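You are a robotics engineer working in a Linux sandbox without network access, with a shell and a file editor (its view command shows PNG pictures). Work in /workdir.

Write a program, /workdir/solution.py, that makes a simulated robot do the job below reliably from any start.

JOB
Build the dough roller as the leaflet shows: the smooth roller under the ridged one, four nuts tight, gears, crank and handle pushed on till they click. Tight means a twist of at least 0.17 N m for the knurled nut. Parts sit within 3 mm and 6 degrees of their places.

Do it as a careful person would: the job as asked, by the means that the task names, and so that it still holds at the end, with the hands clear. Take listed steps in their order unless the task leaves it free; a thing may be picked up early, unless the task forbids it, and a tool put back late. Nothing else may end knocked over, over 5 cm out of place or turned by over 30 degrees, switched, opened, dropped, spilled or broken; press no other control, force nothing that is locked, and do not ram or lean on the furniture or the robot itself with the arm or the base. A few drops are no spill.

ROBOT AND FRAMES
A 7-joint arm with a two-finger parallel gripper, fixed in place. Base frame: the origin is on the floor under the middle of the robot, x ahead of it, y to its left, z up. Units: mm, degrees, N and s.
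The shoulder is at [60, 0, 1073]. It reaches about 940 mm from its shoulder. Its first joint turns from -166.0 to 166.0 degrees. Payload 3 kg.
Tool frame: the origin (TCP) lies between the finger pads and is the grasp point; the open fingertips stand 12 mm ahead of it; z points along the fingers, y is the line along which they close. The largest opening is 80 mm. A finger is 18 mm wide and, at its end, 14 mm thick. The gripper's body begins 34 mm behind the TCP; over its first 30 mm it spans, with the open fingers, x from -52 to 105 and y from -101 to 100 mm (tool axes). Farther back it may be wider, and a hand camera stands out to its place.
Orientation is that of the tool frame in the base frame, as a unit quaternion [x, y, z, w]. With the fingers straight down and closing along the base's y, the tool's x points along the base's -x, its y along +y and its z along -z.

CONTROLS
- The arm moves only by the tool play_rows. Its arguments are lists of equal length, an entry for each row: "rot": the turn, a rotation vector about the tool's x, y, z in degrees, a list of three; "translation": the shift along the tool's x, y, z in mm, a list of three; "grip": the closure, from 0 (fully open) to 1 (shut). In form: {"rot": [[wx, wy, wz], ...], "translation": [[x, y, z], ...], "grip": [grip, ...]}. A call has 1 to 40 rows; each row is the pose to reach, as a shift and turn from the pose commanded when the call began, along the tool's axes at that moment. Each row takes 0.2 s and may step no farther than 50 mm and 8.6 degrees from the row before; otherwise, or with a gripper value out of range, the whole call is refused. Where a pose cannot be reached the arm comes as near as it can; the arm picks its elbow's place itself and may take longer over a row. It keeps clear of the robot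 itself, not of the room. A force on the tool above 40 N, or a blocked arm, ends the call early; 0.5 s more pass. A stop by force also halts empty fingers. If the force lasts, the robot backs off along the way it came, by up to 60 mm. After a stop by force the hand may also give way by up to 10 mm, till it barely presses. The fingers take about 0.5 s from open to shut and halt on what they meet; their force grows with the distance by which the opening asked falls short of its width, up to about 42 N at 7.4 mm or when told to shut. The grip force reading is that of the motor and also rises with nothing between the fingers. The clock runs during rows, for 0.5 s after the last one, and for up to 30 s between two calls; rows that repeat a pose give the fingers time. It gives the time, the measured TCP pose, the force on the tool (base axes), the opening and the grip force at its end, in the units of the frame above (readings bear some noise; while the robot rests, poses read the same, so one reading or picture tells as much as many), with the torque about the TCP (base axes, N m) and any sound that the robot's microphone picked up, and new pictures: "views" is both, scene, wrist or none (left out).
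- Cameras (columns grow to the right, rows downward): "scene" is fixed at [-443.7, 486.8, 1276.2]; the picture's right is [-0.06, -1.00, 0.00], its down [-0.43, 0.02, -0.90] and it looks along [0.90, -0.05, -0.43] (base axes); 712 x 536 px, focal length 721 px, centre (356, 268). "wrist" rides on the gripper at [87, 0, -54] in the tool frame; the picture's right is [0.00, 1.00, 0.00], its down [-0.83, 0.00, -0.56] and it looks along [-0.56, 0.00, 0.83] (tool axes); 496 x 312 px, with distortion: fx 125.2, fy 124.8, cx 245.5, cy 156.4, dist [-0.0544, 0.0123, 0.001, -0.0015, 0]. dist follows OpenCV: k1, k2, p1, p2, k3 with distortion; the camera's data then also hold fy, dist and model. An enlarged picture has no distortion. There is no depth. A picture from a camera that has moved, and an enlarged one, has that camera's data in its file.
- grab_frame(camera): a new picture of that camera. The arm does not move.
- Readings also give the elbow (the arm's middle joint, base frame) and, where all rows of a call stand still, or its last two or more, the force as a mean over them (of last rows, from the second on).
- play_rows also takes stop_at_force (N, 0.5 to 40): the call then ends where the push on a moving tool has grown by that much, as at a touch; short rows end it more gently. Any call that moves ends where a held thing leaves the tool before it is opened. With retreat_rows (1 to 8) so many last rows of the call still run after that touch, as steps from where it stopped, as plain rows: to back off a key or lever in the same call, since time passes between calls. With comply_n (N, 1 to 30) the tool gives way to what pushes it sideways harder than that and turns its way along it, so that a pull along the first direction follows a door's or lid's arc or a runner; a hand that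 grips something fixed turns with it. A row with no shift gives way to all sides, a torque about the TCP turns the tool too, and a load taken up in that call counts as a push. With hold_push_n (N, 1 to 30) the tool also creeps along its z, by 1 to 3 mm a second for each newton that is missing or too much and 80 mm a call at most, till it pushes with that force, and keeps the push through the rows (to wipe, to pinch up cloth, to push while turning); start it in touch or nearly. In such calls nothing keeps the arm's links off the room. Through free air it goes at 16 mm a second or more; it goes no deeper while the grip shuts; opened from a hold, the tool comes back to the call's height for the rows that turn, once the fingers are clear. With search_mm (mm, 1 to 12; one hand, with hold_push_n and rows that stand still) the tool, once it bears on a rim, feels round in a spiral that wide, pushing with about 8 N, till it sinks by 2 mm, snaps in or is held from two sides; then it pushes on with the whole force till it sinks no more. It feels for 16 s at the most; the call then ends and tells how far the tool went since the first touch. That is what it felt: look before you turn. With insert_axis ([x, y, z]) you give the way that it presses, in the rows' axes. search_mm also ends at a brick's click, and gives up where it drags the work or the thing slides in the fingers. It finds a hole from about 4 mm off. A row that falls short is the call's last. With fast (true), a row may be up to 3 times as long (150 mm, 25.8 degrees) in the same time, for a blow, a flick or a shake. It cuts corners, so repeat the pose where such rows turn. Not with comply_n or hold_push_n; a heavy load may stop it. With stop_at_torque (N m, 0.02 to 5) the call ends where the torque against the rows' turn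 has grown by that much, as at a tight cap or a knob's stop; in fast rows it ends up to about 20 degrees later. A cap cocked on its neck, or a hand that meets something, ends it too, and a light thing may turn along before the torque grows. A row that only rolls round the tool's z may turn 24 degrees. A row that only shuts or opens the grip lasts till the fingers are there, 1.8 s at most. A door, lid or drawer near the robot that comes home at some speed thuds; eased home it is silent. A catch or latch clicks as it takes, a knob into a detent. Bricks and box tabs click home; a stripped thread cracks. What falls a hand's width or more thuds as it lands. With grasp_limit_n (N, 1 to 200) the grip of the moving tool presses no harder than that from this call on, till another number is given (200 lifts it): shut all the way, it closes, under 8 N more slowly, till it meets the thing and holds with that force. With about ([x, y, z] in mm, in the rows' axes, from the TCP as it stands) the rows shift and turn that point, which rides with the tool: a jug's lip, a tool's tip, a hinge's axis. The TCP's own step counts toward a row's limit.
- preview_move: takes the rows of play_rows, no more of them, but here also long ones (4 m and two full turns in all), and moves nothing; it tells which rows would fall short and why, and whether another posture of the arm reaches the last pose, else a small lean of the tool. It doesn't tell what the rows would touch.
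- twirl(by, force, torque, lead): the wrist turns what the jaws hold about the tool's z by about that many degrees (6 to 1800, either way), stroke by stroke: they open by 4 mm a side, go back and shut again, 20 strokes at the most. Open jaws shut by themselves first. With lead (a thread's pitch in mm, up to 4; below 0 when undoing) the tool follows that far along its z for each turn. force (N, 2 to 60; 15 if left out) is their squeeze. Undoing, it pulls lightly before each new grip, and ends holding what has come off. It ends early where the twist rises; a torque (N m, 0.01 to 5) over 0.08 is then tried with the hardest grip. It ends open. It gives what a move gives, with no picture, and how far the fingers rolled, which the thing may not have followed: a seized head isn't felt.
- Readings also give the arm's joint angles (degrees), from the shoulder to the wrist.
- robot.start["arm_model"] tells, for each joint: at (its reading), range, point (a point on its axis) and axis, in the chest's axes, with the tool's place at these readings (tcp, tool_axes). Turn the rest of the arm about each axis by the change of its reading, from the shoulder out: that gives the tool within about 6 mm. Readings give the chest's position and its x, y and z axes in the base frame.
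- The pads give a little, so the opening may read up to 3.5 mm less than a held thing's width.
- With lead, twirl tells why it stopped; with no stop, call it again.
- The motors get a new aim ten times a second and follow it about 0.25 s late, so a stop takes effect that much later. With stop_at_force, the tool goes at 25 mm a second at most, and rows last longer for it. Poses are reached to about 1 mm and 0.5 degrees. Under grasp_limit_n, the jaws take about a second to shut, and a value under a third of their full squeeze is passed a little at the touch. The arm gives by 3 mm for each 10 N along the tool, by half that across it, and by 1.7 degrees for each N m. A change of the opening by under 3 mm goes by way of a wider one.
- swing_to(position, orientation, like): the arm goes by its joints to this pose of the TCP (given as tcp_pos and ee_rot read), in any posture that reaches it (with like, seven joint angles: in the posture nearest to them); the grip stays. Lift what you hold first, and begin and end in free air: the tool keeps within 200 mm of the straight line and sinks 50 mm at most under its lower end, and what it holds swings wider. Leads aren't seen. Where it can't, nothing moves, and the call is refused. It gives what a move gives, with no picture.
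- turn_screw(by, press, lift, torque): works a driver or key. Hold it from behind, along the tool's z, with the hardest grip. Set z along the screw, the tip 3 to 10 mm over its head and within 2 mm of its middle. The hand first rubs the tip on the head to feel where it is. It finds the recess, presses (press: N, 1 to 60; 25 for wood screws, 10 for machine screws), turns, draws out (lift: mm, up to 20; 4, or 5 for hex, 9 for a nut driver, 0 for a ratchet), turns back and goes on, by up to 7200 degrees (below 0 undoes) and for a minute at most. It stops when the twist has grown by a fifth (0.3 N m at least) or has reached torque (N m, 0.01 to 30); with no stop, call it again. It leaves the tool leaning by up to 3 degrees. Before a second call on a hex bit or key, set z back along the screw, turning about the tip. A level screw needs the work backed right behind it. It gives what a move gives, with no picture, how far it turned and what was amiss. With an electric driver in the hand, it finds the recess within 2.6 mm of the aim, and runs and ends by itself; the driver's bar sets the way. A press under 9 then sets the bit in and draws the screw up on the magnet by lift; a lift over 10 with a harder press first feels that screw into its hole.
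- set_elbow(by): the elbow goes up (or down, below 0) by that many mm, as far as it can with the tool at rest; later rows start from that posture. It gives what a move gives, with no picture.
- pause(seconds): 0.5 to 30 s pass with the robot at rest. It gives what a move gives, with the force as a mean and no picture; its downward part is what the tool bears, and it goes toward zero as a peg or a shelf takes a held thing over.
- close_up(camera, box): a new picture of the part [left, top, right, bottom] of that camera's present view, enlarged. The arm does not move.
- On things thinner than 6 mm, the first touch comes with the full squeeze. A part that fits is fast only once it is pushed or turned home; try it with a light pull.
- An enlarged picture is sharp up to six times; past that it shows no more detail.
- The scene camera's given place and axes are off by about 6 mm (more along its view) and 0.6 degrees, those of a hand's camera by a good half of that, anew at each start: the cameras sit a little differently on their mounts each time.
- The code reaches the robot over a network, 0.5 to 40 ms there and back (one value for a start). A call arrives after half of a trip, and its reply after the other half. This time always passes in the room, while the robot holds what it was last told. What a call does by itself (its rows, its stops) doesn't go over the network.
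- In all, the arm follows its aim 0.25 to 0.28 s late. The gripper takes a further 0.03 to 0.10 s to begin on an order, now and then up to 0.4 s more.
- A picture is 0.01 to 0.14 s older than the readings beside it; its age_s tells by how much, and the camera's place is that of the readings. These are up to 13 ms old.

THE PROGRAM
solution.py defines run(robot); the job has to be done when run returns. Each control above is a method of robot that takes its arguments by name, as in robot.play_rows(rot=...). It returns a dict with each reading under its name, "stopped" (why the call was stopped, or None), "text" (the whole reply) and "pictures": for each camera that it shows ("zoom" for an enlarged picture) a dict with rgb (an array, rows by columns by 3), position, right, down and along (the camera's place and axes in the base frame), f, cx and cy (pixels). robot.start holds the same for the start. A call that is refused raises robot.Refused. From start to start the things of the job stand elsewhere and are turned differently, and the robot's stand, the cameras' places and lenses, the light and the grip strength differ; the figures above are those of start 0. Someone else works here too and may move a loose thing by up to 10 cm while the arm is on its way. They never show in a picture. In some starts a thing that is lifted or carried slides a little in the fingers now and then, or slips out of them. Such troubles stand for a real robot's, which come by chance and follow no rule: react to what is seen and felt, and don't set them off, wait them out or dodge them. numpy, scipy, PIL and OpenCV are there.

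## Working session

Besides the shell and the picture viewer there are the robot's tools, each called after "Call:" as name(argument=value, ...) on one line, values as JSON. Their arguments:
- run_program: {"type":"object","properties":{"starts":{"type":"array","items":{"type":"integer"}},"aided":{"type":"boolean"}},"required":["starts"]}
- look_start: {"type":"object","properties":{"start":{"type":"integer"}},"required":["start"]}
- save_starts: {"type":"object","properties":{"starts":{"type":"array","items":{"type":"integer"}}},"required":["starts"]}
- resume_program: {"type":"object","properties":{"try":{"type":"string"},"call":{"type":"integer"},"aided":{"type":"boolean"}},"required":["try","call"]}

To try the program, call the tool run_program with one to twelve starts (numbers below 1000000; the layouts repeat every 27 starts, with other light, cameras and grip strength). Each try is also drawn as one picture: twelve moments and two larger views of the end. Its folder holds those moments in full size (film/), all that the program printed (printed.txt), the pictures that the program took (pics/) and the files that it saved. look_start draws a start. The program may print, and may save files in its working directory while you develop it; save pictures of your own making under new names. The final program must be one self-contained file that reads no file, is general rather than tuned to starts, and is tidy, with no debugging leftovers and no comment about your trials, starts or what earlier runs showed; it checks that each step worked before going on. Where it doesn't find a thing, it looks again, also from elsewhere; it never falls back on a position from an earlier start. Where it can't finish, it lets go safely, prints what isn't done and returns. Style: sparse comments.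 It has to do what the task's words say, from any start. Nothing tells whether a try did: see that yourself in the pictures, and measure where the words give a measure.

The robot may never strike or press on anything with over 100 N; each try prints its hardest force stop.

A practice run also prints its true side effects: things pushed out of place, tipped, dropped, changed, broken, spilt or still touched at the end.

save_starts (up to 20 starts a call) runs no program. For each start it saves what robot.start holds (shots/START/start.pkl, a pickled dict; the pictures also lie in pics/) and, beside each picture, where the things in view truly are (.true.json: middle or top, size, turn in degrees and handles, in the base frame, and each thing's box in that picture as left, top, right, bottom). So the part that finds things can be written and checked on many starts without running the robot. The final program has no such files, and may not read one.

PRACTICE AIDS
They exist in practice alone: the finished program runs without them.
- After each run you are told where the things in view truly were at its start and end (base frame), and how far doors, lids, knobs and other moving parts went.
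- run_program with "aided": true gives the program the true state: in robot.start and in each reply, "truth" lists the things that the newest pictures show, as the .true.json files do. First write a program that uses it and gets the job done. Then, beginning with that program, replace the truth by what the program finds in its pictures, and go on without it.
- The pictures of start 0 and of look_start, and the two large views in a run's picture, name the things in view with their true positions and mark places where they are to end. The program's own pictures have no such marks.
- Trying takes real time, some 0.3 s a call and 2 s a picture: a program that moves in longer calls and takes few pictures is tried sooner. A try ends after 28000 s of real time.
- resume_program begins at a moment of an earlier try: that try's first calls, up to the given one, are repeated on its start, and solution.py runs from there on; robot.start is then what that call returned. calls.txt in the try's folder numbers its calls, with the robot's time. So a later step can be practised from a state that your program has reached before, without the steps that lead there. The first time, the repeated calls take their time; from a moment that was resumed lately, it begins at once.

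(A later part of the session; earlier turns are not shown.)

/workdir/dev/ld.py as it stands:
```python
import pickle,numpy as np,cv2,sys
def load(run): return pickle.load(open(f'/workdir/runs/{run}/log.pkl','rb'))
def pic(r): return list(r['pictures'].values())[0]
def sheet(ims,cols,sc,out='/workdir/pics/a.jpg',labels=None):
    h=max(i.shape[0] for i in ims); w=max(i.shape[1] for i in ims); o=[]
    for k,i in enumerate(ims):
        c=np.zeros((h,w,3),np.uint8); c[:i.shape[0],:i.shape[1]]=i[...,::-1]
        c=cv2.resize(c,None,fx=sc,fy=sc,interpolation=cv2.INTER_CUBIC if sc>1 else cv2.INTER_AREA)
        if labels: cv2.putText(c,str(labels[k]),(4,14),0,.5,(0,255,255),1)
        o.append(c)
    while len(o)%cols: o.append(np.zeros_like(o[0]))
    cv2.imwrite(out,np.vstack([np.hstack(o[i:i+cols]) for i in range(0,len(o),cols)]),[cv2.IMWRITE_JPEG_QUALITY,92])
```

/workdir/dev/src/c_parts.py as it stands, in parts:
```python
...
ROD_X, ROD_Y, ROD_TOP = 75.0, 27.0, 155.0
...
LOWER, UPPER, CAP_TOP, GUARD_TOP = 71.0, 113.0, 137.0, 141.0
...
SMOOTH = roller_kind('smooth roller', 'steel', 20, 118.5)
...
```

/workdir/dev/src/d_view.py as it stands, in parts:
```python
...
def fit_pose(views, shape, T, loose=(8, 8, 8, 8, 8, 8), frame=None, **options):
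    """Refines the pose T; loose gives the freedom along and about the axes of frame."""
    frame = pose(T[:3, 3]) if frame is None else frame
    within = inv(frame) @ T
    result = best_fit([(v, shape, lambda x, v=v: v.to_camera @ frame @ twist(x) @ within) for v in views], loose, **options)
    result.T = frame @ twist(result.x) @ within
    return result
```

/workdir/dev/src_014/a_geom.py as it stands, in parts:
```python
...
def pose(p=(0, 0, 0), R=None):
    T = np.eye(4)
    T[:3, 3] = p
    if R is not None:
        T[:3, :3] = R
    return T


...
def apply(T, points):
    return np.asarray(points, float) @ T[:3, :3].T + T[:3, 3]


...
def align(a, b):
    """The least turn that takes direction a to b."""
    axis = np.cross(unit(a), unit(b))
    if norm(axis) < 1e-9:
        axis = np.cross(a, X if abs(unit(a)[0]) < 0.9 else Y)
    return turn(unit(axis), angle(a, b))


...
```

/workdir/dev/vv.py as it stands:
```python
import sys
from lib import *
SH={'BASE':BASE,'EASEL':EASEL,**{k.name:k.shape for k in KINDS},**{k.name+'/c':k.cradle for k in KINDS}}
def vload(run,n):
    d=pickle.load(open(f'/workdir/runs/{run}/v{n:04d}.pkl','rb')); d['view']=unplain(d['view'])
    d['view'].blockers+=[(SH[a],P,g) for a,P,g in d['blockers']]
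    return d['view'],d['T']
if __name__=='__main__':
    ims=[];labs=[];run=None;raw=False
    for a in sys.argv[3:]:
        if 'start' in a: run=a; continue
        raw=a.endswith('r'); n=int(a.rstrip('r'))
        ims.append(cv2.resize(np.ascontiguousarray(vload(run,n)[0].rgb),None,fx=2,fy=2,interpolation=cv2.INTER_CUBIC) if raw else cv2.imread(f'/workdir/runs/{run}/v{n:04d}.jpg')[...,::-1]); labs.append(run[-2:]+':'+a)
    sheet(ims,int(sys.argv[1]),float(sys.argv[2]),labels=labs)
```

View /workdir/pics/a.jpg

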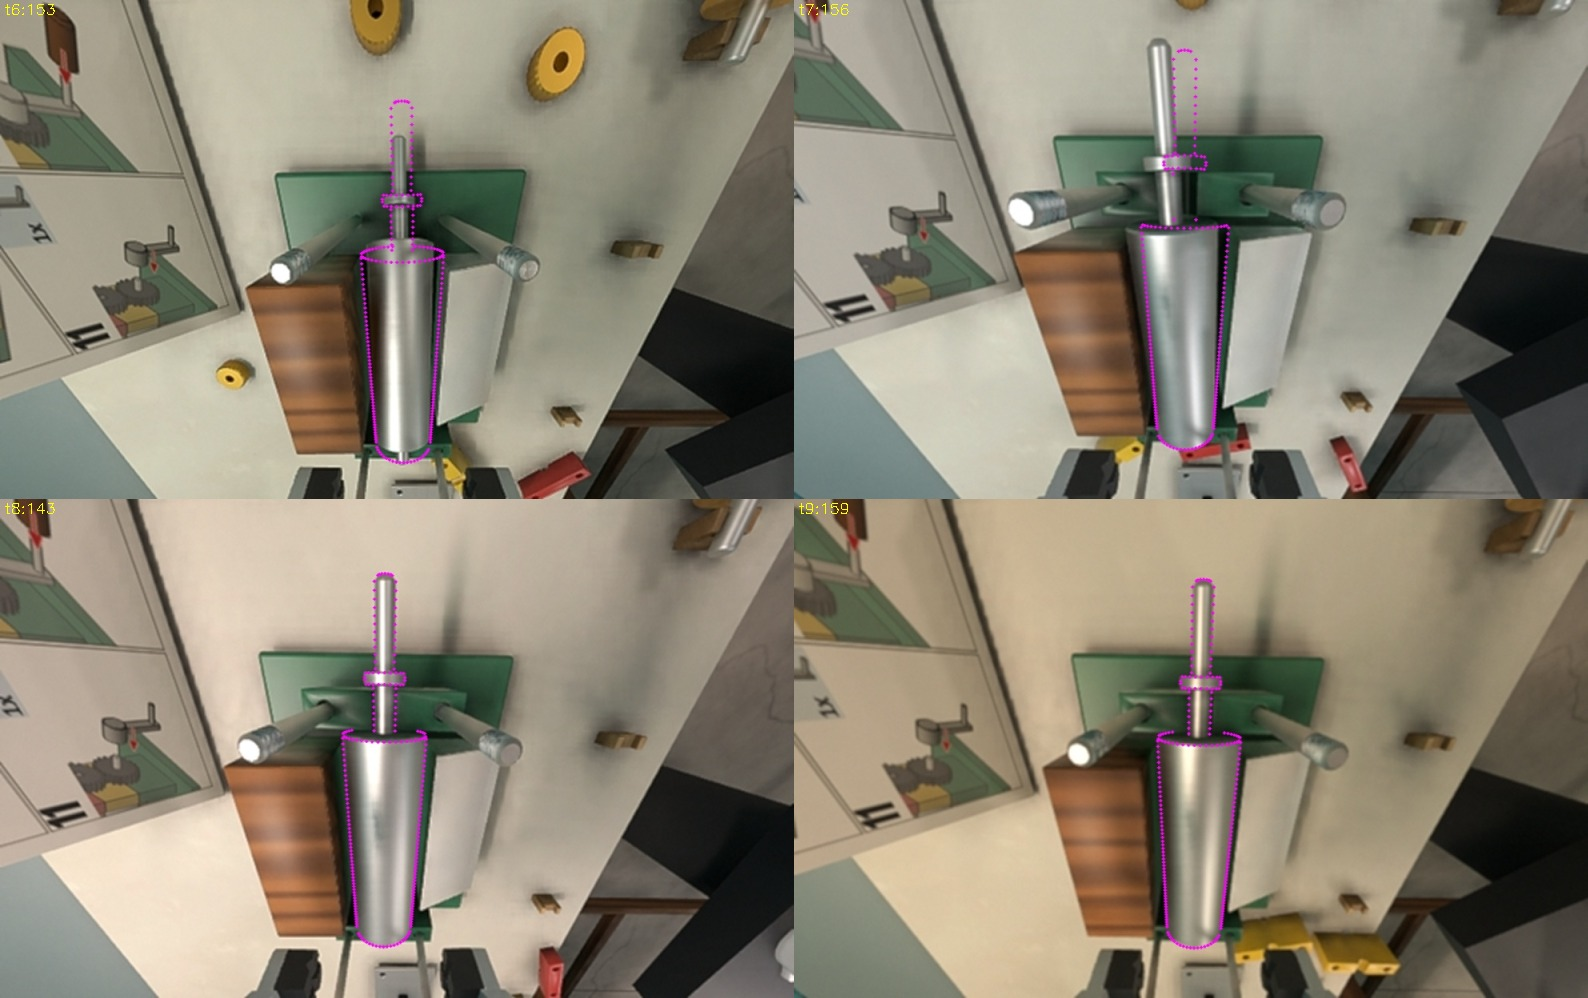

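```bash
cd /workdir/dev; cat lib.py tw.py; sed -n 1,200p src/e_search.py; ls /workdir/shots; ls /tmp/things_*
```

```text
import glob,os
for _f in sorted(glob.glob('/workdir/dev/src/*.py')):
    exec(compile(open(_f).read(),_f,'exec'))
from ld import *
np.set_printoptions(precision=2,suppress=True,linewidth=170)
def draw(view,items,sc=2,crop=None):
    im=cv2.resize(np.ascontiguousarray(view.rgb),None,fx=sc,fy=sc,interpolation=cv2.INTER_CUBIC)
    for shape,T in items:
        p,uv,n,w=seen_edges(view,shape,view.to_camera@T)
        for (u,v) in (uv+.5)*sc-.5: cv2.circle(im,(int(round(u*8)),int(round(v*8))),9,(255,0,255),-1,cv2.LINE_AA,3)
    return im
def note(*a): print(*a)
def keep(*a): pass
def unplain(t):
    if isinstance(t,dict) and 'view' in t:
        v=View.__new__(View); v.cast=None; v.__dict__.update(t['view']); v._smooth=None
        v.blockers=[(hand_shape(v.hand[1]),v.hand[0],1.5)] if hasattr(v,'hand') else []
        return v
    if isinstance(t,list): return [unplain(a) for a in t]
    if isinstance(t,dict): return {k:unplain(v) for k,v in t.items()}
    return t
def kept(run,name):
    return unplain(pickle.load(open(glob.glob(f'/workdir/runs/{run}*/{name}.pkl')[0],'rb')))
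import json
def truth(s):
    s=int(str(s).split('start')[-1]); L={}
    for f in glob.glob(f'/workdir/shots/{s}/pics/*.true.json'):
        for t in json.load(open(f))['things']: L[(t['name'],tuple(t['centre']))]=t
    return list(L.values())

def survey_data(r,n=14):
    d=kept(r,'survey')
    if 'kit' in d:
        cal=kept(r,'calibration')
        for v in cal+d['views']:
            m=inv(v.given)@v.T; v.given=inv(d['kit'])@v.given; v.correct(m); v.blockers=[(b[0],inv(d['kit'])@b[1],b[2]) for b in v.blockers]
        c=board_colour(cal)
        for v in d['views']: v.cast=c
    return d['views'][:n],d.get('kit',d.get('frame'))

def pic_of(run,n,kind='zoom'):
    f=glob.glob(f'/workdir/runs/{run}/pics/{n:03d}_{kind}.png')[0]
    d=json.load(open(f[:-4]+'.json')); d['rgb']=cv2.imread(f)[...,::-1].copy(); return d
def zooms(run): return sorted(int(os.path.basename(f)[:3]) for f in glob.glob(f'/workdir/runs/{run}/pics/*_zoom.png'))
def call_map(run):
    cs=[int(l.split()[0]) for l in open(f'/workdir/runs/{run}/calls.txt') if 'close_up' in l]
    return dict(zip(cs,zooms(run)))
from lib import *
import pickle,time
def setup(run,upto):
    s=int(run.split('start')[-1])
    class R: pass
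    R.start=pickle.load(open(f'/workdir/shots/{s}/start.pkl','rb'))
    d=pickle.load(open(f'/workdir/runs/{run}/survey.pkl','rb')); frame=d.get('kit',d.get('frame'))
    arm=Arm(R); arm.rebase(frame); w=World(); P=Planner(arm,w)
    for n,T in pickle.load(open(f'/tmp/things_{run}.pkl','rb')):
        k=[k for k in KINDS if k.name==n][0]
        w.things.append(Thing(k,T)); w.note_cradle(w.things[-1])
    for k,s in leaflet()[:upto]:
        if k is not NUT: w.things.remove(w.loose(k)[0])
        w.things.append(Thing(k,s.poses[0],True))
    return arm,w,P
# ---------------------------------------------------------------- finding things


def colours(view):
    """Masks of the kit's colours, taken against the colour of the board."""
    if not hasattr(view, 'masks'):
        rgb = cv2.GaussianBlur(view.rgb.astype(np.float32), (0, 0), 0.7)
        few = rgb[::3, ::3].reshape(-1, 3)
        top, low = few.max(1), few.min(1)
        pale = (top - low < 0.35 * top) & (top < 250) & (top > 0.5 * np.percentile(top, 90))
        white = np.median(few[pale], axis=0) if pale.mean() > 0.03 else np.full(3, 180.0)
        if view.cast is not None:
            white = view.cast * white.mean()
        glare, bright = rgb.max(2) > 247, rgb.max(2) > 230
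        rgb = (rgb / white).astype(np.float32)
        hue, sat, value = cv2.split(cv2.cvtColor(rgb, cv2.COLOR_RGB2HSV))
        hue = np.where(hue > 300, hue - 360, hue)
        pale = (sat < 0.3) & (value > 0.25) | glare & (sat < 0.4)
        yellow = (hue > 34) & (hue < 80) & (sat > 0.33)
        view.masks = {
            'green': (hue > 95) & (hue < 176) & (sat > 0.17),
            'yellow': yellow,
            'brass': yellow | bright & (value > 1.15) & (hue < 120),
            'red': (hue < 12) & (sat > 0.3),
            'brown': (hue > 9) & (hue < 35) & (sat > 0.22),
            'black': (value < 0.5) & ((sat < 0.35) | (value < 0.15)),
            'white': pale & (value > 0.55),
            'steel': pale & (glare | (rgb[..., 2] - rgb[..., 0] > 0.03 * value)),
        }
    return view.masks


def silhouette(view, shape, T, scale=1.0):
    mask = np.zeros((int(view.height * scale), int(view.width * scale)), np.uint8)
    for hull in shape.hulls:
        q = apply(view.to_camera @ T, hull)
        if (q[:, 2] > 10).all():
            uv = np.clip(view.pixels(q) * scale, -4000, 4000)
            cv2.fillConvexPoly(mask, cv2.convexHull(np.round(uv * 8).astype(np.int32)), 1, shift=3)
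    return mask.astype(bool)


def edge_maps(view, level):
    """For each of eight directions, how near each pixel lies to such an edge; level 0 is the coarser."""
    if not hasattr(view, 'maps'):
        gx, gy = (np.array(cv2.split(cv2.Sobel(view.smooth, cv2.CV_32F, *d, scale=1 / 8))) for d in ((1, 0), (0, 1)))
        xx, xy, yy = (gx * gx).sum(0), (gx * gy).sum(0), (gy * gy).sum(0)
        size, normal = np.sqrt(xx + yy), 0.5 * np.arctan2(2 * xy, xx - yy)
        u, v = np.meshgrid(np.arange(view.width, dtype=np.float32), np.arange(view.height, dtype=np.float32))
        sides = [cv2.remap(size, u + k * np.cos(normal), v + k * np.sin(normal), cv2.INTER_LINEAR) for k in (-1, 1)]
        strength = np.clip(size - 0.7, 0, None) * (size >= np.maximum(*sides))
        strength = strength / (strength + 1.5)
        cos, sin = np.cos(2 * normal), np.sin(2 * normal)
        view.maps = np.zeros((2, 8, view.height // 2, view.width // 2), np.uint8)
        for k in range(8):
            square = np.square((1 - cos * np.float32(np.cos(k * np.pi / 4)) - sin * np.float32(np.sin(k * np.pi / 4))) / 2)
            layer = (255 * strength * square * square).astype(np.uint8)
            layer = cv2.dilate(layer, np.ones((2, 2), np.uint8), anchor=(0, 0))[::2, ::2][:view.height // 2, :view.width // 2]
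            for i, falls in enumerate(((0.92, 0.8, 0.6, 0.35), (0.55, 0.2))):
                view.maps[i, k] = np.max([layer] + [fall * cv2.dilate(layer, cv2.getStructuringElement(cv2.MORPH_ELLIPSE, (2 * r + 3,) * 2))
                                                    for r, fall in enumerate(falls)], axis=0)
    return view.maps[level]


def sphere(count):
    k = np.arange(count) + 0.5
    z = 1 - 2 * k / count
    return np.column_stack([np.sqrt(1 - z * z) * np.cos(2.39996 * k), np.sqrt(1 - z * z) * np.sin(2.39996 * k), z])


SIGHTS = sphere(140)


def template(kind):
    """For each of SIGHTS, rows of an edge point, its direction, a point on the paint and one just beside the part."""
    if not hasattr(kind, 'template'):
        shape, rows, dice = kind.shape, [], np.random.default_rng(0)
        for sight in SIGHTS:
            eye = shape.middle + 350 * sight
            points, ways, weights = shape.outline(eye)
            normals = np.cross(ways, sight)
            total = np.cumsum(weights * np.linalg.norm(normals, axis=1))
            i = np.searchsorted(total, (np.arange(60) + 0.5) / 60 * total[-1])
            beside = np.vstack([points + 6 * unit(normals), points - 6 * unit(normals)])
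            beside = beside[~shape.hides(eye, eye + 2 * (beside - eye), 3.0)]
            rows.append(np.stack([points[i], ways[i], dice.choice(kind.paint, 60), dice.choice(beside, 60)], 1))
        kind.template = np.array(rows, np.float32)
    return kind.template


def in_view(view, points):
    q = apply(view.to_camera, points)
    uv = view.pixels(q)
    seen = view.inside(uv, 1) & (q[..., 2] > 20)
    uv = np.where(seen[..., None], uv + 0.5, 0).astype(int)
    return uv, seen & ~covered(view)[uv[..., 1], uv[..., 0]]


def covered(view):
    """Pixels that show the hand."""
    if not hasattr(view, 'cover'):
        view.cover = np.zeros((view.height, view.width), bool)
        if view.blockers:
            grid = np.dstack(np.meshgrid(np.arange(2, view.width + 2, 4), np.arange(2, view.height + 2, 4)))
            hidden = view.blocked(view.eye + 400 * view.rays(grid), 1).reshape(grid.shape[:2])
            view.cover = np.kron(hidden, np.ones((4, 4), bool))[:view.height, :view.width]
    return view.cover


def colour_score(views, colour, points):
    """For each set of points, the share that has this colour in the views that show it."""
    hits, looks = np.zeros(len(points)), np.zeros(len(points))
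    for view in views:
        uv, seen = in_view(view, points)
        hits += (colours(view)[colour][uv[..., 1], uv[..., 0]] & seen).mean(1)
        looks += seen.mean(1)
    return hits / (looks + 0.1)


def match(views, kind, R, p, level=1, stride=1):
    """For each pose (R, p), how well edges and colour agree with such a part."""
    sums = np.zeros((6, len(p)))
    samples = template(kind)[:, ::stride]
    for view in views:
        maps, mask = edge_maps(view, level), colours(view)[kind.colour]
        shown = np.flatnonzero(in_view(view, p + R @ kind.shape.middle)[1])
        for i in np.array_split(shown, len(shown) // 2000 + 1) if len(shown) else ():
            turned = (view.to_camera[:3, :3] @ R[i]).astype(np.float32)
            origin = apply(view.to_camera, p[i]).astype(np.float32)[:, None]
            rows = samples[(-(origin @ turned)[:, 0] @ SIGHTS.T).argmax(1)]
            rows = (turned @ rows.reshape(len(i), -1, 3).transpose(0, 2, 1)).reshape(len(i), 3, -1, 4).transpose(1, 3, 0, 2)
            q = rows[:, [0, 2, 3]] + origin.T[:, None, 0, :, None]
            xy = q[:2] / np.maximum(q[2], 1)
            along = rows[:2, 1] - xy[:, 0] * rows[2, 1]
            way = (np.arctan2(along[1], along[0]) * np.float32(8 / np.pi) + 16.5).astype(np.int32) & 7
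            u, v = ((xy[k] * np.float32(view.focal[k]) + np.float32(view.centre[k] + 0.5)).astype(np.int32) for k in (0, 1))
            seen = (u > 0) & (u < view.width - 1) & (v > 0) & (v < view.height - 1)
            u, v = u * seen, v * seen
            seen &= ~covered(view)[v, u]
            edges = (maps[way, v[0] >> 1, u[0] >> 1] - np.float32(0.4) * maps[way ^ 4, v[0] >> 1, u[0] >> 1]) / 255
            sums[0, i] += (edges * seen[0]).mean(1)
            sums[1:3, i] += (mask[v[1:], u[1:]] & seen[1:]).mean(2)
            sums[3:, i] += seen.mean(2)
    edges, paint, spill = sums[:3] / (sums[3:] + [[0.4], [0.05], [0.05]])
    return edges * paint * (1 if kind.colour == 'white' else 1 - 0.7 * spill)


def distinct(score, R, p, count, apart):
    """The best poses that differ from each other."""
    order, chosen = np.argsort(-score)[:40 * count], []
    while len(order) and len(chosen) < count:
        i = order[0]
        chosen.append(i)
        order = order[(np.linalg.norm(p[order] - p[i], axis=1) > apart) | (np.abs(R[order] - R[i]).max((1, 2)) > 0.4)]
    return R[chosen], p[chosen]


def polish(views, kind, R, p, level, steps, lean):
    """Random descent from each pose."""
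    dice = np.random.default_rng(0)
    for step in steps:
        tries = 24
        x = dice.normal(size=(len(p), tries, 6)) * step * np.array([1, 1, 0.7, *np.array([lean, lean, 1]) / kind.shape.radius])
        x[:, 0] = 0
        x = x.reshape(-1, 6)
        Rs = Rotation.from_rotvec(x[:, 3:]).as_matrix() @ np.repeat(R, tries, 0)
        ps = np.repeat(p, tries, 0) + x[:, :3]
        score = match(views, kind, Rs, ps, level, 2 - level).reshape(-1, tries)
        best = score.argmax(1) + tries * np.arange(len(p))
        R, p = Rs[best], ps[best]
    return score.max(1), R, p


def search(views, kind, spots, rests, heights):
    """Likely poses of a kind that rests in one of these ways, near these spots of its support."""
    Rs, ps = [], []
    for (up, lift, period), height in itertools.product(rests, heights):
        centres = spots + (lift + height) * Z
        centres = centres[colour_score(views, kind.colour, centres[:, None]) > 0.45]
        turns = np.array([turn(Z, a) @ align(up, Z) for a in np.linspace(0, period, int(period * kind.shape.radius / 900) + 1, endpoint=False)])
        Rs.append(np.tile(turns, (len(centres), 1, 1)))
        ps.append(np.repeat(centres, len(turns), 0) - Rs[-1] @ kind.paint.mean(0))
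    R, p = np.vstack(Rs), np.vstack(ps)
    if not len(p):
        return []
    for stride, count in ((6, 6000), (2, 600)):
        best = np.argsort(-match(views, kind, R, p, 0, stride))[:count]
        R, p = R[best], p[best]
    R, p = distinct(match(views, kind, R, p, 0), R, p, 30, 12)
    R, p = distinct(*polish(views, kind, R, p, 0, (3, 3, 2), 0.7), 16, 8)
    R, p = distinct(*polish(views, kind, R, p, 1, (2, 2, 1.5, 1), 0.7), 10, 8)
    return [pose(a, b) for a, b in zip(p, R)]


def green_blobs(view):
    green = cv2.morphologyEx(colours(view)['green'].astype(np.uint8), cv2.MORPH_CLOSE, np.ones((3, 3), np.uint8))
    green = cv2.morphologyEx(green, cv2.MORPH_OPEN, np.ones((3, 3), np.uint8))
    count, labels, stats, centres = cv2.connectedComponentsWithStats(green)
    order = 1 + np.argsort(-stats[1:, cv2.CC_STAT_AREA])[:8]
    return [(labels == i, view.rays(centres[i])[0]) for i in order if stats[i, cv2.CC_STAT_AREA] > 150]
0
1
10
11
12
13
14
15
16
17
18
19
2
3
4
5
6
7
8
9
/tmp/things_007_start0.pkl
/tmp/things_007_start1.pkl
/tmp/things_007_start5.pkl
/tmp/things_007_start8.pkl
/tmp/things_008_start14.pkl
/tmp/things_008_start19.pkl
/tmp/things_008_start2.pkl
/tmp/things_008_start3.pkl
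/tmp/things_008_start6.pkl
/tmp/things_008_start9.pkl
/tmp/things_014_start0.pkl
/tmp/things_014_start1.pkl
/tmp/things_014_start3.pkl
/tmp/things_014_start5.pkl
/tmp/things_014_start6.pkl
/tmp/things_014_start7.pkl
/tmp/things_014_start8.pkl
```

```bash
cd /workdir/runs; grep -A16 "^#291 twirl" 015_start1/texts.txt | cut -c1-250; cat 015_start*/texts.txt | grep -A16 " twirl " | grep -i "^stopped" | sort | uniq -c | cut -c1-220; cat 01[3-5]_start*/texts.txt | grep -i "^stopped" | sed -E 's/[0-9.-]+/N/g' | sort | uniq -c | cut -c1-260
```

```text
#291 twirl {'by': 1800, 'lead': 1.0, 'torque': 0.25}
time_s: 670.7
tcp_pos: [537.7, 430.9, 908.8]
ee_rot: [0.397, 0.918, 0.007, -0.006]
wrist_force: [0.0, -0.2, -0.5]
mean force: [0.05, -0.05, -0.16]
moment: [-0.01, 0.01, 0.05]
grip_width: 35.7
grip_force: 0.1
joint angles: [58.3, 28.2, -18.0, 105.9, 12.7, 47.2, 80.6]
elbow: [195.9, 172.3, 1315.3]
chest position: [-0.1, 0.0, 1073.1]
chest axes: [[1.0, 0.0, 0.0], [0.0, 1.0, 0.0], [0.0, 0.0, 1.0]]
fingers rolled: 144.0
strokes: 3
stopped: the twist at the wrist rose to the torque asked for
#292 close_up {'camera': 'wrist', 'box': [163.21121542077742, 147.1715732300829, 337.7665090330264, 256.97248372811055]}
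     10 stopped: the grip shut on nothing
     25 stopped: the jaws are shut, and hold nothing
     20 stopped: the twist at the wrist rose to the torque asked for
    100 stopped in row N: it sank and bears again, or is held from two sides; the commanded pose is now the measured one
      1 stopped in row N: the arm was blocked (hand on something outside); the commanded pose is now the measured one
      1 stopped in row N: the arm was blocked; the commanded pose is now the measured one
    636 stopped in row N: the force on the tool changed by as much as was asked; the commanded pose now lies on the row's line, as far along as the tool got
      3 stopped in row N: the force on the tool passed its limit at N N (the readings are from after the stop); the commanded pose is now the measured one
     11 stopped in row N: the held thing left the tool; the commanded pose is now the measured one
     10 stopped: the grip shut on nothing
     25 stopped: the jaws are shut, and hold nothing
     20 stopped: the twist at the wrist rose to the torque asked for
```

```bash
cd /workdir/runs; for d in 01[3-5]_start*; do awk -v d=$d '/^#/{c=$1} /passed its limit|was blocked/{print d, c, substr($0,1,90)}' $d/texts.txt; done; cd ../dev; for x in "015_start7" "015_start14" "015_start9" "014_start7" "014_start6" "014_start3"; do W=230 ./L $x | grep -E -B2 "FORCE40|blocked" | head -8; done
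```

```text
014_start1 #16 stopped in row 7: the force on the tool passed its limit at 40 N (the readings are from af
014_start1 #241 stopped in row 4: the arm was blocked; the commanded pose is now the measured one
014_start3 #17 stopped in row 2: the force on the tool passed its limit at 40 N (the readings are from af
015_start7 #15 stopped in row 7: the force on the tool passed its limit at 40 N (the readings are from af
015_start7 #976 stopped in row 4: the arm was blocked (hand on something outside); the commanded pose is n
```

```bash
cd /workdir/runs; for x in "014_start1 16" "014_start3 17" "015_start7 15"; do set -- $x; grep -A18 -E "^#($(($2-1))|$2) " $1/texts.txt | grep -E "^#|tcp_pos|wrist_force|stopped|grip_w" | cut -c1-200; grep -m3 -E "touch|mount" $1/log.txt | cut -c1-200; done;  grep -A18 -E "^#(240|241) " 014_start1/texts.txt | grep -E "^#|tcp_pos|wrist_force|stopped|joint a|elbow" | cut -c1-200; grep -A18 -E "^#(975|976) " 015_start7/texts.txt | grep -E "^#|tcp_pos|wrist_force|stopped|joint a|elbow" | cut -c1-200; grep -E "^\[(97[0-9]) " 015_start7/log.txt | cut -c1-200
```

```text
#15 play_rows {'rot': (9, [-0.11, -0.02, -0.19]), 'translation': (9, [1.05, 0.71, 151.55]), 'grip': (9, 1.0)}
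tcp_pos: [611.6, 399.4, 798.1]
wrist_force: [-0.7, -0.3, 0.3]
grip_width: 0.0
#16 play_rows {'rot': (9, [0.04, 0.04, 0.17]), 'translation': (9, [-0.64, 1.65, 25.75]), 'grip': (9, 1.0), 'stop_at_force': 3}
tcp_pos: [609.9, 397.9, 780.6]
wrist_force: [-0.2, -0.3, -1.0]
grip_width: 0.0
stopped in row 7: the force on the tool passed its limit at 40 N (the readings are from after the stop); the commanded pose is now the measured one
#17 play_rows {'rot': (3, [0.0, 0.0, 0.0]), 'translation': (3, [0.0, 0.0, 0.0]), 'grip': (3, 1.0), 'hold_push_n': 4, 'insert_axis': [-0.0011629777566356755, 1.973554032382908e-05, 0.9999993235463945]}
tcp_pos: [610.0, 398.1, 780.3]
[13 22 26] mount [ 3.93 -2.21  1.19 -0.14 -0.2  -0.12 -2.4   0.79 -2.08  0.21 -0.22 -0.03] 0.96 0.37 5
[17 30 34] touch 1.96 [-0.38 -0.98  3.6 ]
[18 31 37] mount [ 0.06 -0.14 -0.01 -0.01 -0.    0.   -0.22 -1.24  0.29 -0.1   0.02 -0.02] 0.94 0.49 5
#16 play_rows {'rot': (3, [0.0, 0.0, 0.0]), 'translation': (3, [0.0, 0.0, 0.0]), 'grip': (3, 1.0), 'hold_push_n': 4, 'insert_axis': [0.0015514698826538252, 0.0032579601530317464, 0.9999934892972276]}
tcp_pos: [466.7, 397.0, 780.3]
wrist_force: [-1.2, -0.7, 5.3]
grip_width: 0.1
#17 play_rows {'rot': (3, [0.0, 0.0, 0.0]), 'translation': (3, [-0.02, -0.03, -10.0]), 'grip': (3, 0.0)}
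tcp_pos: [466.6, 396.7, 780.5]
wrist_force: [-1.1, -0.1, 0.6]
grip_width: 11.8
stopped in row 2: the force on the tool passed its limit at 40 N (the readings are from after the stop); the commanded pose is now the measured one
#18 play_rows {'rot': (10, [0.0, 0.0, 0.0]), 'translation': (10, [-0.01, 0.12, -271.79]), 'grip': (10, 0.0)}
tcp_pos: [466.1, 395.8, 1052.6]
[12 21 20] mount [-3.82  2.11 -5.66  0.08  0.16 -0.01  1.95 -2.67  5.73 -0.21  0.24  0.07] 0.96 0.35 4
[16 28 30] touch 1.99 [-0.01 -1.74  4.18]
[17 29 32] mount [ 0.05 -0.03 -0.01 -0.   -0.   -0.04 -0.09 -1.01  0.02 -0.05  0.01 -0.  ] 0.96 0.47 4
#14 play_rows {'rot': (9, [-0.06, -0.01, -0.19]), 'translation': (9, [0.93, 0.43, 152.28]), 'grip': (9, 1.0)}
tcp_pos: [502.7, 362.6, 800.2]
wrist_force: [-0.5, 0.1, 0.1]
grip_width: 0.1
#15 play_rows {'rot': (9, [0.05, -0.06, 0.22]), 'translation': (9, [0.85, 0.09, 27.88]), 'grip': (9, 1.0), 'stop_at_force': 3}
tcp_pos: [502.7, 360.7, 780.2]
wrist_force: [0.7, -0.1, 0.9]
grip_width: 0.1
stopped in row 7: the force on the tool passed its limit at 40 N (the readings are from after the stop); the commanded pose is now the measured one
#16 play_rows {'rot': (3, [0.0, 0.0, 0.0]), 'translation': (3, [0.0, 0.0, 0.0]), 'grip': (3, 1.0), 'hold_push_n': 4, 'insert_axis': [0.0005122630909259679, 0.0029019554602095314, 0.9999956581110906]}
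tcp_pos: [502.7, 360.7, 780.2]
[12 20 24] mount [-3.66  0.51  3.51  0.09 -0.38 -0.23  1.55  2.45 10.02 -0.12 -0.14 -0.16] 0.96 0.36 4
[16 28 32] touch 1.88 [-0.01 -1.46  4.11]
[17 29 35] mount [ 0.04 -0.06 -0.01 -0.   -0.   -0.02 -0.12 -0.79 -0.08 -0.02  0.02 -0.01] 0.95 0.48 4
#240 close_up {'camera': 'wrist', 'box': [87.15383453628701, 103.30053307871519, 404.87793831016825, 303.15924351712437]}
#241 play_rows {'rot': (13, [0.04, 0.02, 0.44]), 'translation': (13, [-34.42, 0.19, 36.08]), 'grip': (13, 1.0), 'stop_at_force': 6}
tcp_pos: [594.8, 652.1, 808.7]
wrist_force: [0.8, 0.0, -2.7]
joint angles: [43.2, 66.4, 4.4, 66.4, -63.0, 4.2, -120.1]
elbow: [290.6, 225.2, 1124.3]
stopped in row 4: the arm was blocked; the commanded pose is now the measured one
#242 play_rows {'rot': (8, [0.0, 0.0, 0.0]), 'translation': (8, [35.32, 0.65, -35.38]), 'grip': (8, 1.0)}
tcp_pos: [594.9, 651.8, 858.6]
#975 close_up {'camera': 'wrist', 'box': [171.44133719867253, 163.25335141704522, 318.1849527495018, 255.55981926353456]}
#976 play_rows {'rot': (13, [0.02, -1.17, 0.24]), 'translation': (13, [37.48, 2.19, 29.63]), 'grip': (13, 1.0), 'stop_at_force': 6}
tcp_pos: [702.0, 190.9, 819.7]
wrist_force: [-1.1, 0.2, 0.0]
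joint angles: [64.8, 53.1, -46.5, 107.9, -40.1, 24.0, 118.5]
elbow: [238.7, 234.5, 1217.4]
stopped in row 4: the arm was blocked (hand on something outside); the commanded pose is now the measured one
#977 play_rows {'rot': (8, [0.0, 0.0, 0.0]), 'translation': (8, [-39.17, 1.47, -31.04]), 'grip': (8, 1.0)}
[971 2854 6706] hold gear 0.74 [-8.36 -0.36  5.42  0.13 20.57 -0.31] [1.34 0.35 1.06 2.69 4.75 2.76]
[973 2864 6718] elbow (1.07 0.32) [ 53.7  33.  -32.7 110.1 -56.1  37.8 118.2] [ 40.5   30.03 -17.58 109.21 -64.49  43.52 119.  ]
[974 2866 6721] go [256.77  17.31  67.45] height 160.48 off (2.43 0.39) [ 62.  50. -44. 109. -43.  25. 118.] None
[975 2866 6722] hold gear 0.72 [ 0.72 -0.06  1.4   0.03  0.89  0.02] [0.9  0.27 0.93 0.95 2.09 0.98]
[976 2868 6727] set down gear [ 5.31  2.38 43.35] [-0.92 -0.64  0.  ] c0.6 tilt30 lean(+0.5 +0.0) spin0 z26 op56 sh0 |
[977 2870 6731] TROUBLE something lies where the gear was to be set down
[979 2881 6747] elbow (1.99 0.16) [ 70.8  -9.1  -8.9 143.9  53.1  46.3  68.7] [ 55.62  -8.75   6.22 143.58  55.48  47.64  67.3 ]
```

```bash
cd /workdir/dev; cat > t_stat.py <<'E'
import re,glob,sys,collections,numpy as np
pat=sys.argv[1]
for what,rx in (('look',r'\] look ([a-z ]+) ([\d.]+) ([\d.]+) moved'),('hold',r'\] hold ([a-z ]+) ([\d.]+)()'),('placed',r'\] placed ([a-z ]+) ([\d.]+) \d+ ([\d.]+)')):
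    D=collections.defaultdict(list)
    for f in sorted(glob.glob(f'/workdir/runs/{pat}/log.txt')):
        for m in re.finditer(rx,open(f).read()): D[m[1]].append((float(m[2]),float(m[3] or 1)))
    print('--',what)
    for k,v in D.items():
        v=np.array(v); print('%-14s n%3d'%(k,len(v)),'share',np.sort(v[:,0])[:5],'med %.2f'%np.median(v[:,0]),*(('paint',np.sort(v[:,1])[:4]) if what!='hold' else ()))
E
python t_stat.py '015_*'
```

```text
-- look
knurled nut    n 56 share [0.28 0.73 0.76 0.76 0.77] med 0.83 paint [0.61 0.64 0.77 0.81]
outlet ramp    n 11 share [0.2  0.21 0.24 0.88 0.89] med 0.89 paint [0.74 0.88 0.91 0.91]
feed block     n  7 share [0.3  0.92 0.94 0.95 0.98] med 0.95 paint [0.61 0.81 0.84 0.88]
tall block     n 12 share [0.97 0.97 0.97 0.98 0.99] med 0.99 paint [0.81 0.88 0.91 0.91]
smooth roller  n  6 share [0.75 0.77 0.77 0.78 0.82] med 0.78 paint [0.91 0.91 0.91 0.91]
middle block   n 18 share [0.95 0.96 0.97 0.98 0.98] med 0.99 paint [0.81 0.91 0.91 0.91]
ridged roller  n  7 share [0.92 0.93 0.93 0.93 0.93] med 0.93 paint [0.91 0.91 0.91 0.91]
cap block      n 12 share [0.9  0.98 0.98 0.99 0.99] med 0.99 paint [0.91 0.91 0.91 0.91]
guard plate    n  6 share [0.89 0.89 0.9  0.9  0.93] med 0.90 paint [0.91 0.91 0.91 0.91]
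gear           n 14 share [0.25 0.64 0.65 0.67 0.69] med 0.71 paint [0.74 0.88 0.88 0.91]
roller crank   n 11 share [0.31 0.7  0.85 0.86 0.87] med 0.88 paint [0.27 0.34 0.61 0.67]
crank handle   n  5 share [0.85 0.86 0.88 0.92 0.94] med 0.88 paint [0.91 0.91 0.91 0.91]
-- hold
knurled nut    n109 share [0.79 0.8  0.88 0.91 0.93] med 0.99
outlet ramp    n 16 share [0.75 0.78 0.78 0.79 0.8 ] med 0.81
feed block     n 12 share [0.87 0.93 0.96 0.97 0.97] med 0.97
tall block     n 25 share [0.96 0.97 0.97 0.98 0.98] med 0.99
smooth roller  n 13 share [0.86 0.91 0.92 0.93 0.94] med 0.95
middle block   n 51 share [0.87 0.94 0.95 0.95 0.96] med 1.00
ridged roller  n 14 share [0.86 0.89 0.9  0.91 0.91] med 0.93
cap block      n 26 share [0.91 0.92 0.93 0.94 0.94] med 0.97
guard plate    n 12 share [0.83 0.86 0.87 0.87 0.87] med 0.89
gear           n 41 share [0.52 0.56 0.58 0.59 0.59] med 0.75
roller crank   n 21 share [0.8  0.82 0.87 0.87 0.87] med 0.90
crank handle   n 10 share [0.77 0.78 0.83 0.83 0.84] med 0.84
-- placed
outlet ramp    n  6 share [0.82 0.88 0.93 0.94 0.95] med 0.94 paint [0.91 0.91 0.91 0.91]
feed block     n  6 share [0.98 0.98 0.99 0.99 1.  ] med 0.99 paint [0.84 0.84 0.84 0.84]
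tall block     n 12 share [0.86 0.87 0.87 0.9  0.9 ] med 0.92 paint [0.37 0.54 0.84 0.84]
smooth roller  n  6 share [0.75 0.9  0.9  0.92 0.92] med 0.91 paint [0.91 0.91 0.91 0.91]
middle block   n 12 share [0.87 0.89 0.92 0.96 0.96] med 0.96 paint [0.64 0.74 0.77 0.81]
ridged roller  n  6 share [0.77 0.94 0.95 0.95 0.96] med 0.95 paint [0.91 0.91 0.91 0.91]
cap block      n 12 share [0.88 0.92 0.94 0.95 0.96] med 0.96 paint [0.67 0.71 0.77 0.81]
guard plate    n  6 share [0.85 0.86 0.89 0.89 0.91] med 0.89 paint [0.91 0.91 0.91 0.91]
knurled nut    n 25 share [0.16 0.23 0.31 0.31 0.31] med 0.92 paint [0. 0. 0. 0.]
gear           n 10 share [0.65 0.66 0.67 0.68 0.68] med 0.69 paint [0.81 0.81 0.81 0.81]
roller crank   n  5 share [0.86 0.86 0.9  0.92 0.93] med 0.90 paint [0.67 0.71 0.77 0.77]
crank handle   n  5 share [0.91 0.92 0.93 0.93 0.94] med 0.93 paint [0.91 0.91 0.91 0.91]
```

```bash
cd /workdir/dev; cat > t17.py <<'E'
from vv import *
def starts(seat):
    beside = [(0, 0, 0), (0, -6.5, 5), (0, 6.5, 5)]
    ends = [*itertools.product(beside, beside), ((3, 0, 0), (3, 0, 19)), ((-3, 0, 19), (-3, 0, 7))]
    return [seat @ pose((a + b) / 2, align(X, 2 * ROD_X * X + b - a)) for a, b in np.array(ends)]
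for run,n in (('015_start7',156),('015_start8',143),('015_start9',159),('015_start0',154),('015_start14',445),('014_start5',125)):
    v,T=vload(run,n); seat=pose((0,0,LOWER))
    F=[fit_pose([v],SMOOTH.shape,S,(2,1,1,1,0.5,0.5),reaches=(3,2,1.5,1,0.7)) for S in starts(seat)]
    b=max(F,key=lambda f:f.share)
    print(run,np.array([f.share for f in F]),apply(b.T,[(-75,0,0),(75,0,0)]).ravel())
E
python t17.py
```

```text
015_start7 [0.7  0.53 0.93 0.52 0.53 0.64 0.51 0.44 0.49 0.58 0.37] [-76.02  -0.14  71.55  73.74   6.52  76.66]
015_start8 [0.9  0.5  0.5  0.49 0.49 0.45 0.51 0.47 0.59 0.58 0.63] [-74.01  -0.15  71.05  75.99   0.12  70.95]
015_start9 [0.9  0.58 0.46 0.55 0.44 0.44 0.5  0.51 0.57 0.73 0.67] [-74.56  -0.31  71.24  75.44  -0.13  71.15]
015_start0 [0.92 0.59 0.5  0.6  0.56 0.51 0.58 0.48 0.64 0.59 0.61] [-73.84  -0.23  71.24  76.16   0.22  71.28]
015_start14 [0.91 0.72 0.55 0.8  0.81 0.47 0.46 0.46 0.36 0.33 0.34] [-73.99  -0.96  71.17  76.01  -0.16  71.76]
014_start5 [0.96 0.49 0.46 0.46 0.34 0.34 0.52 0.41 0.56 0.54 0.54] [-74.67   0.16  71.33  75.33  -0.6   71.12]
```

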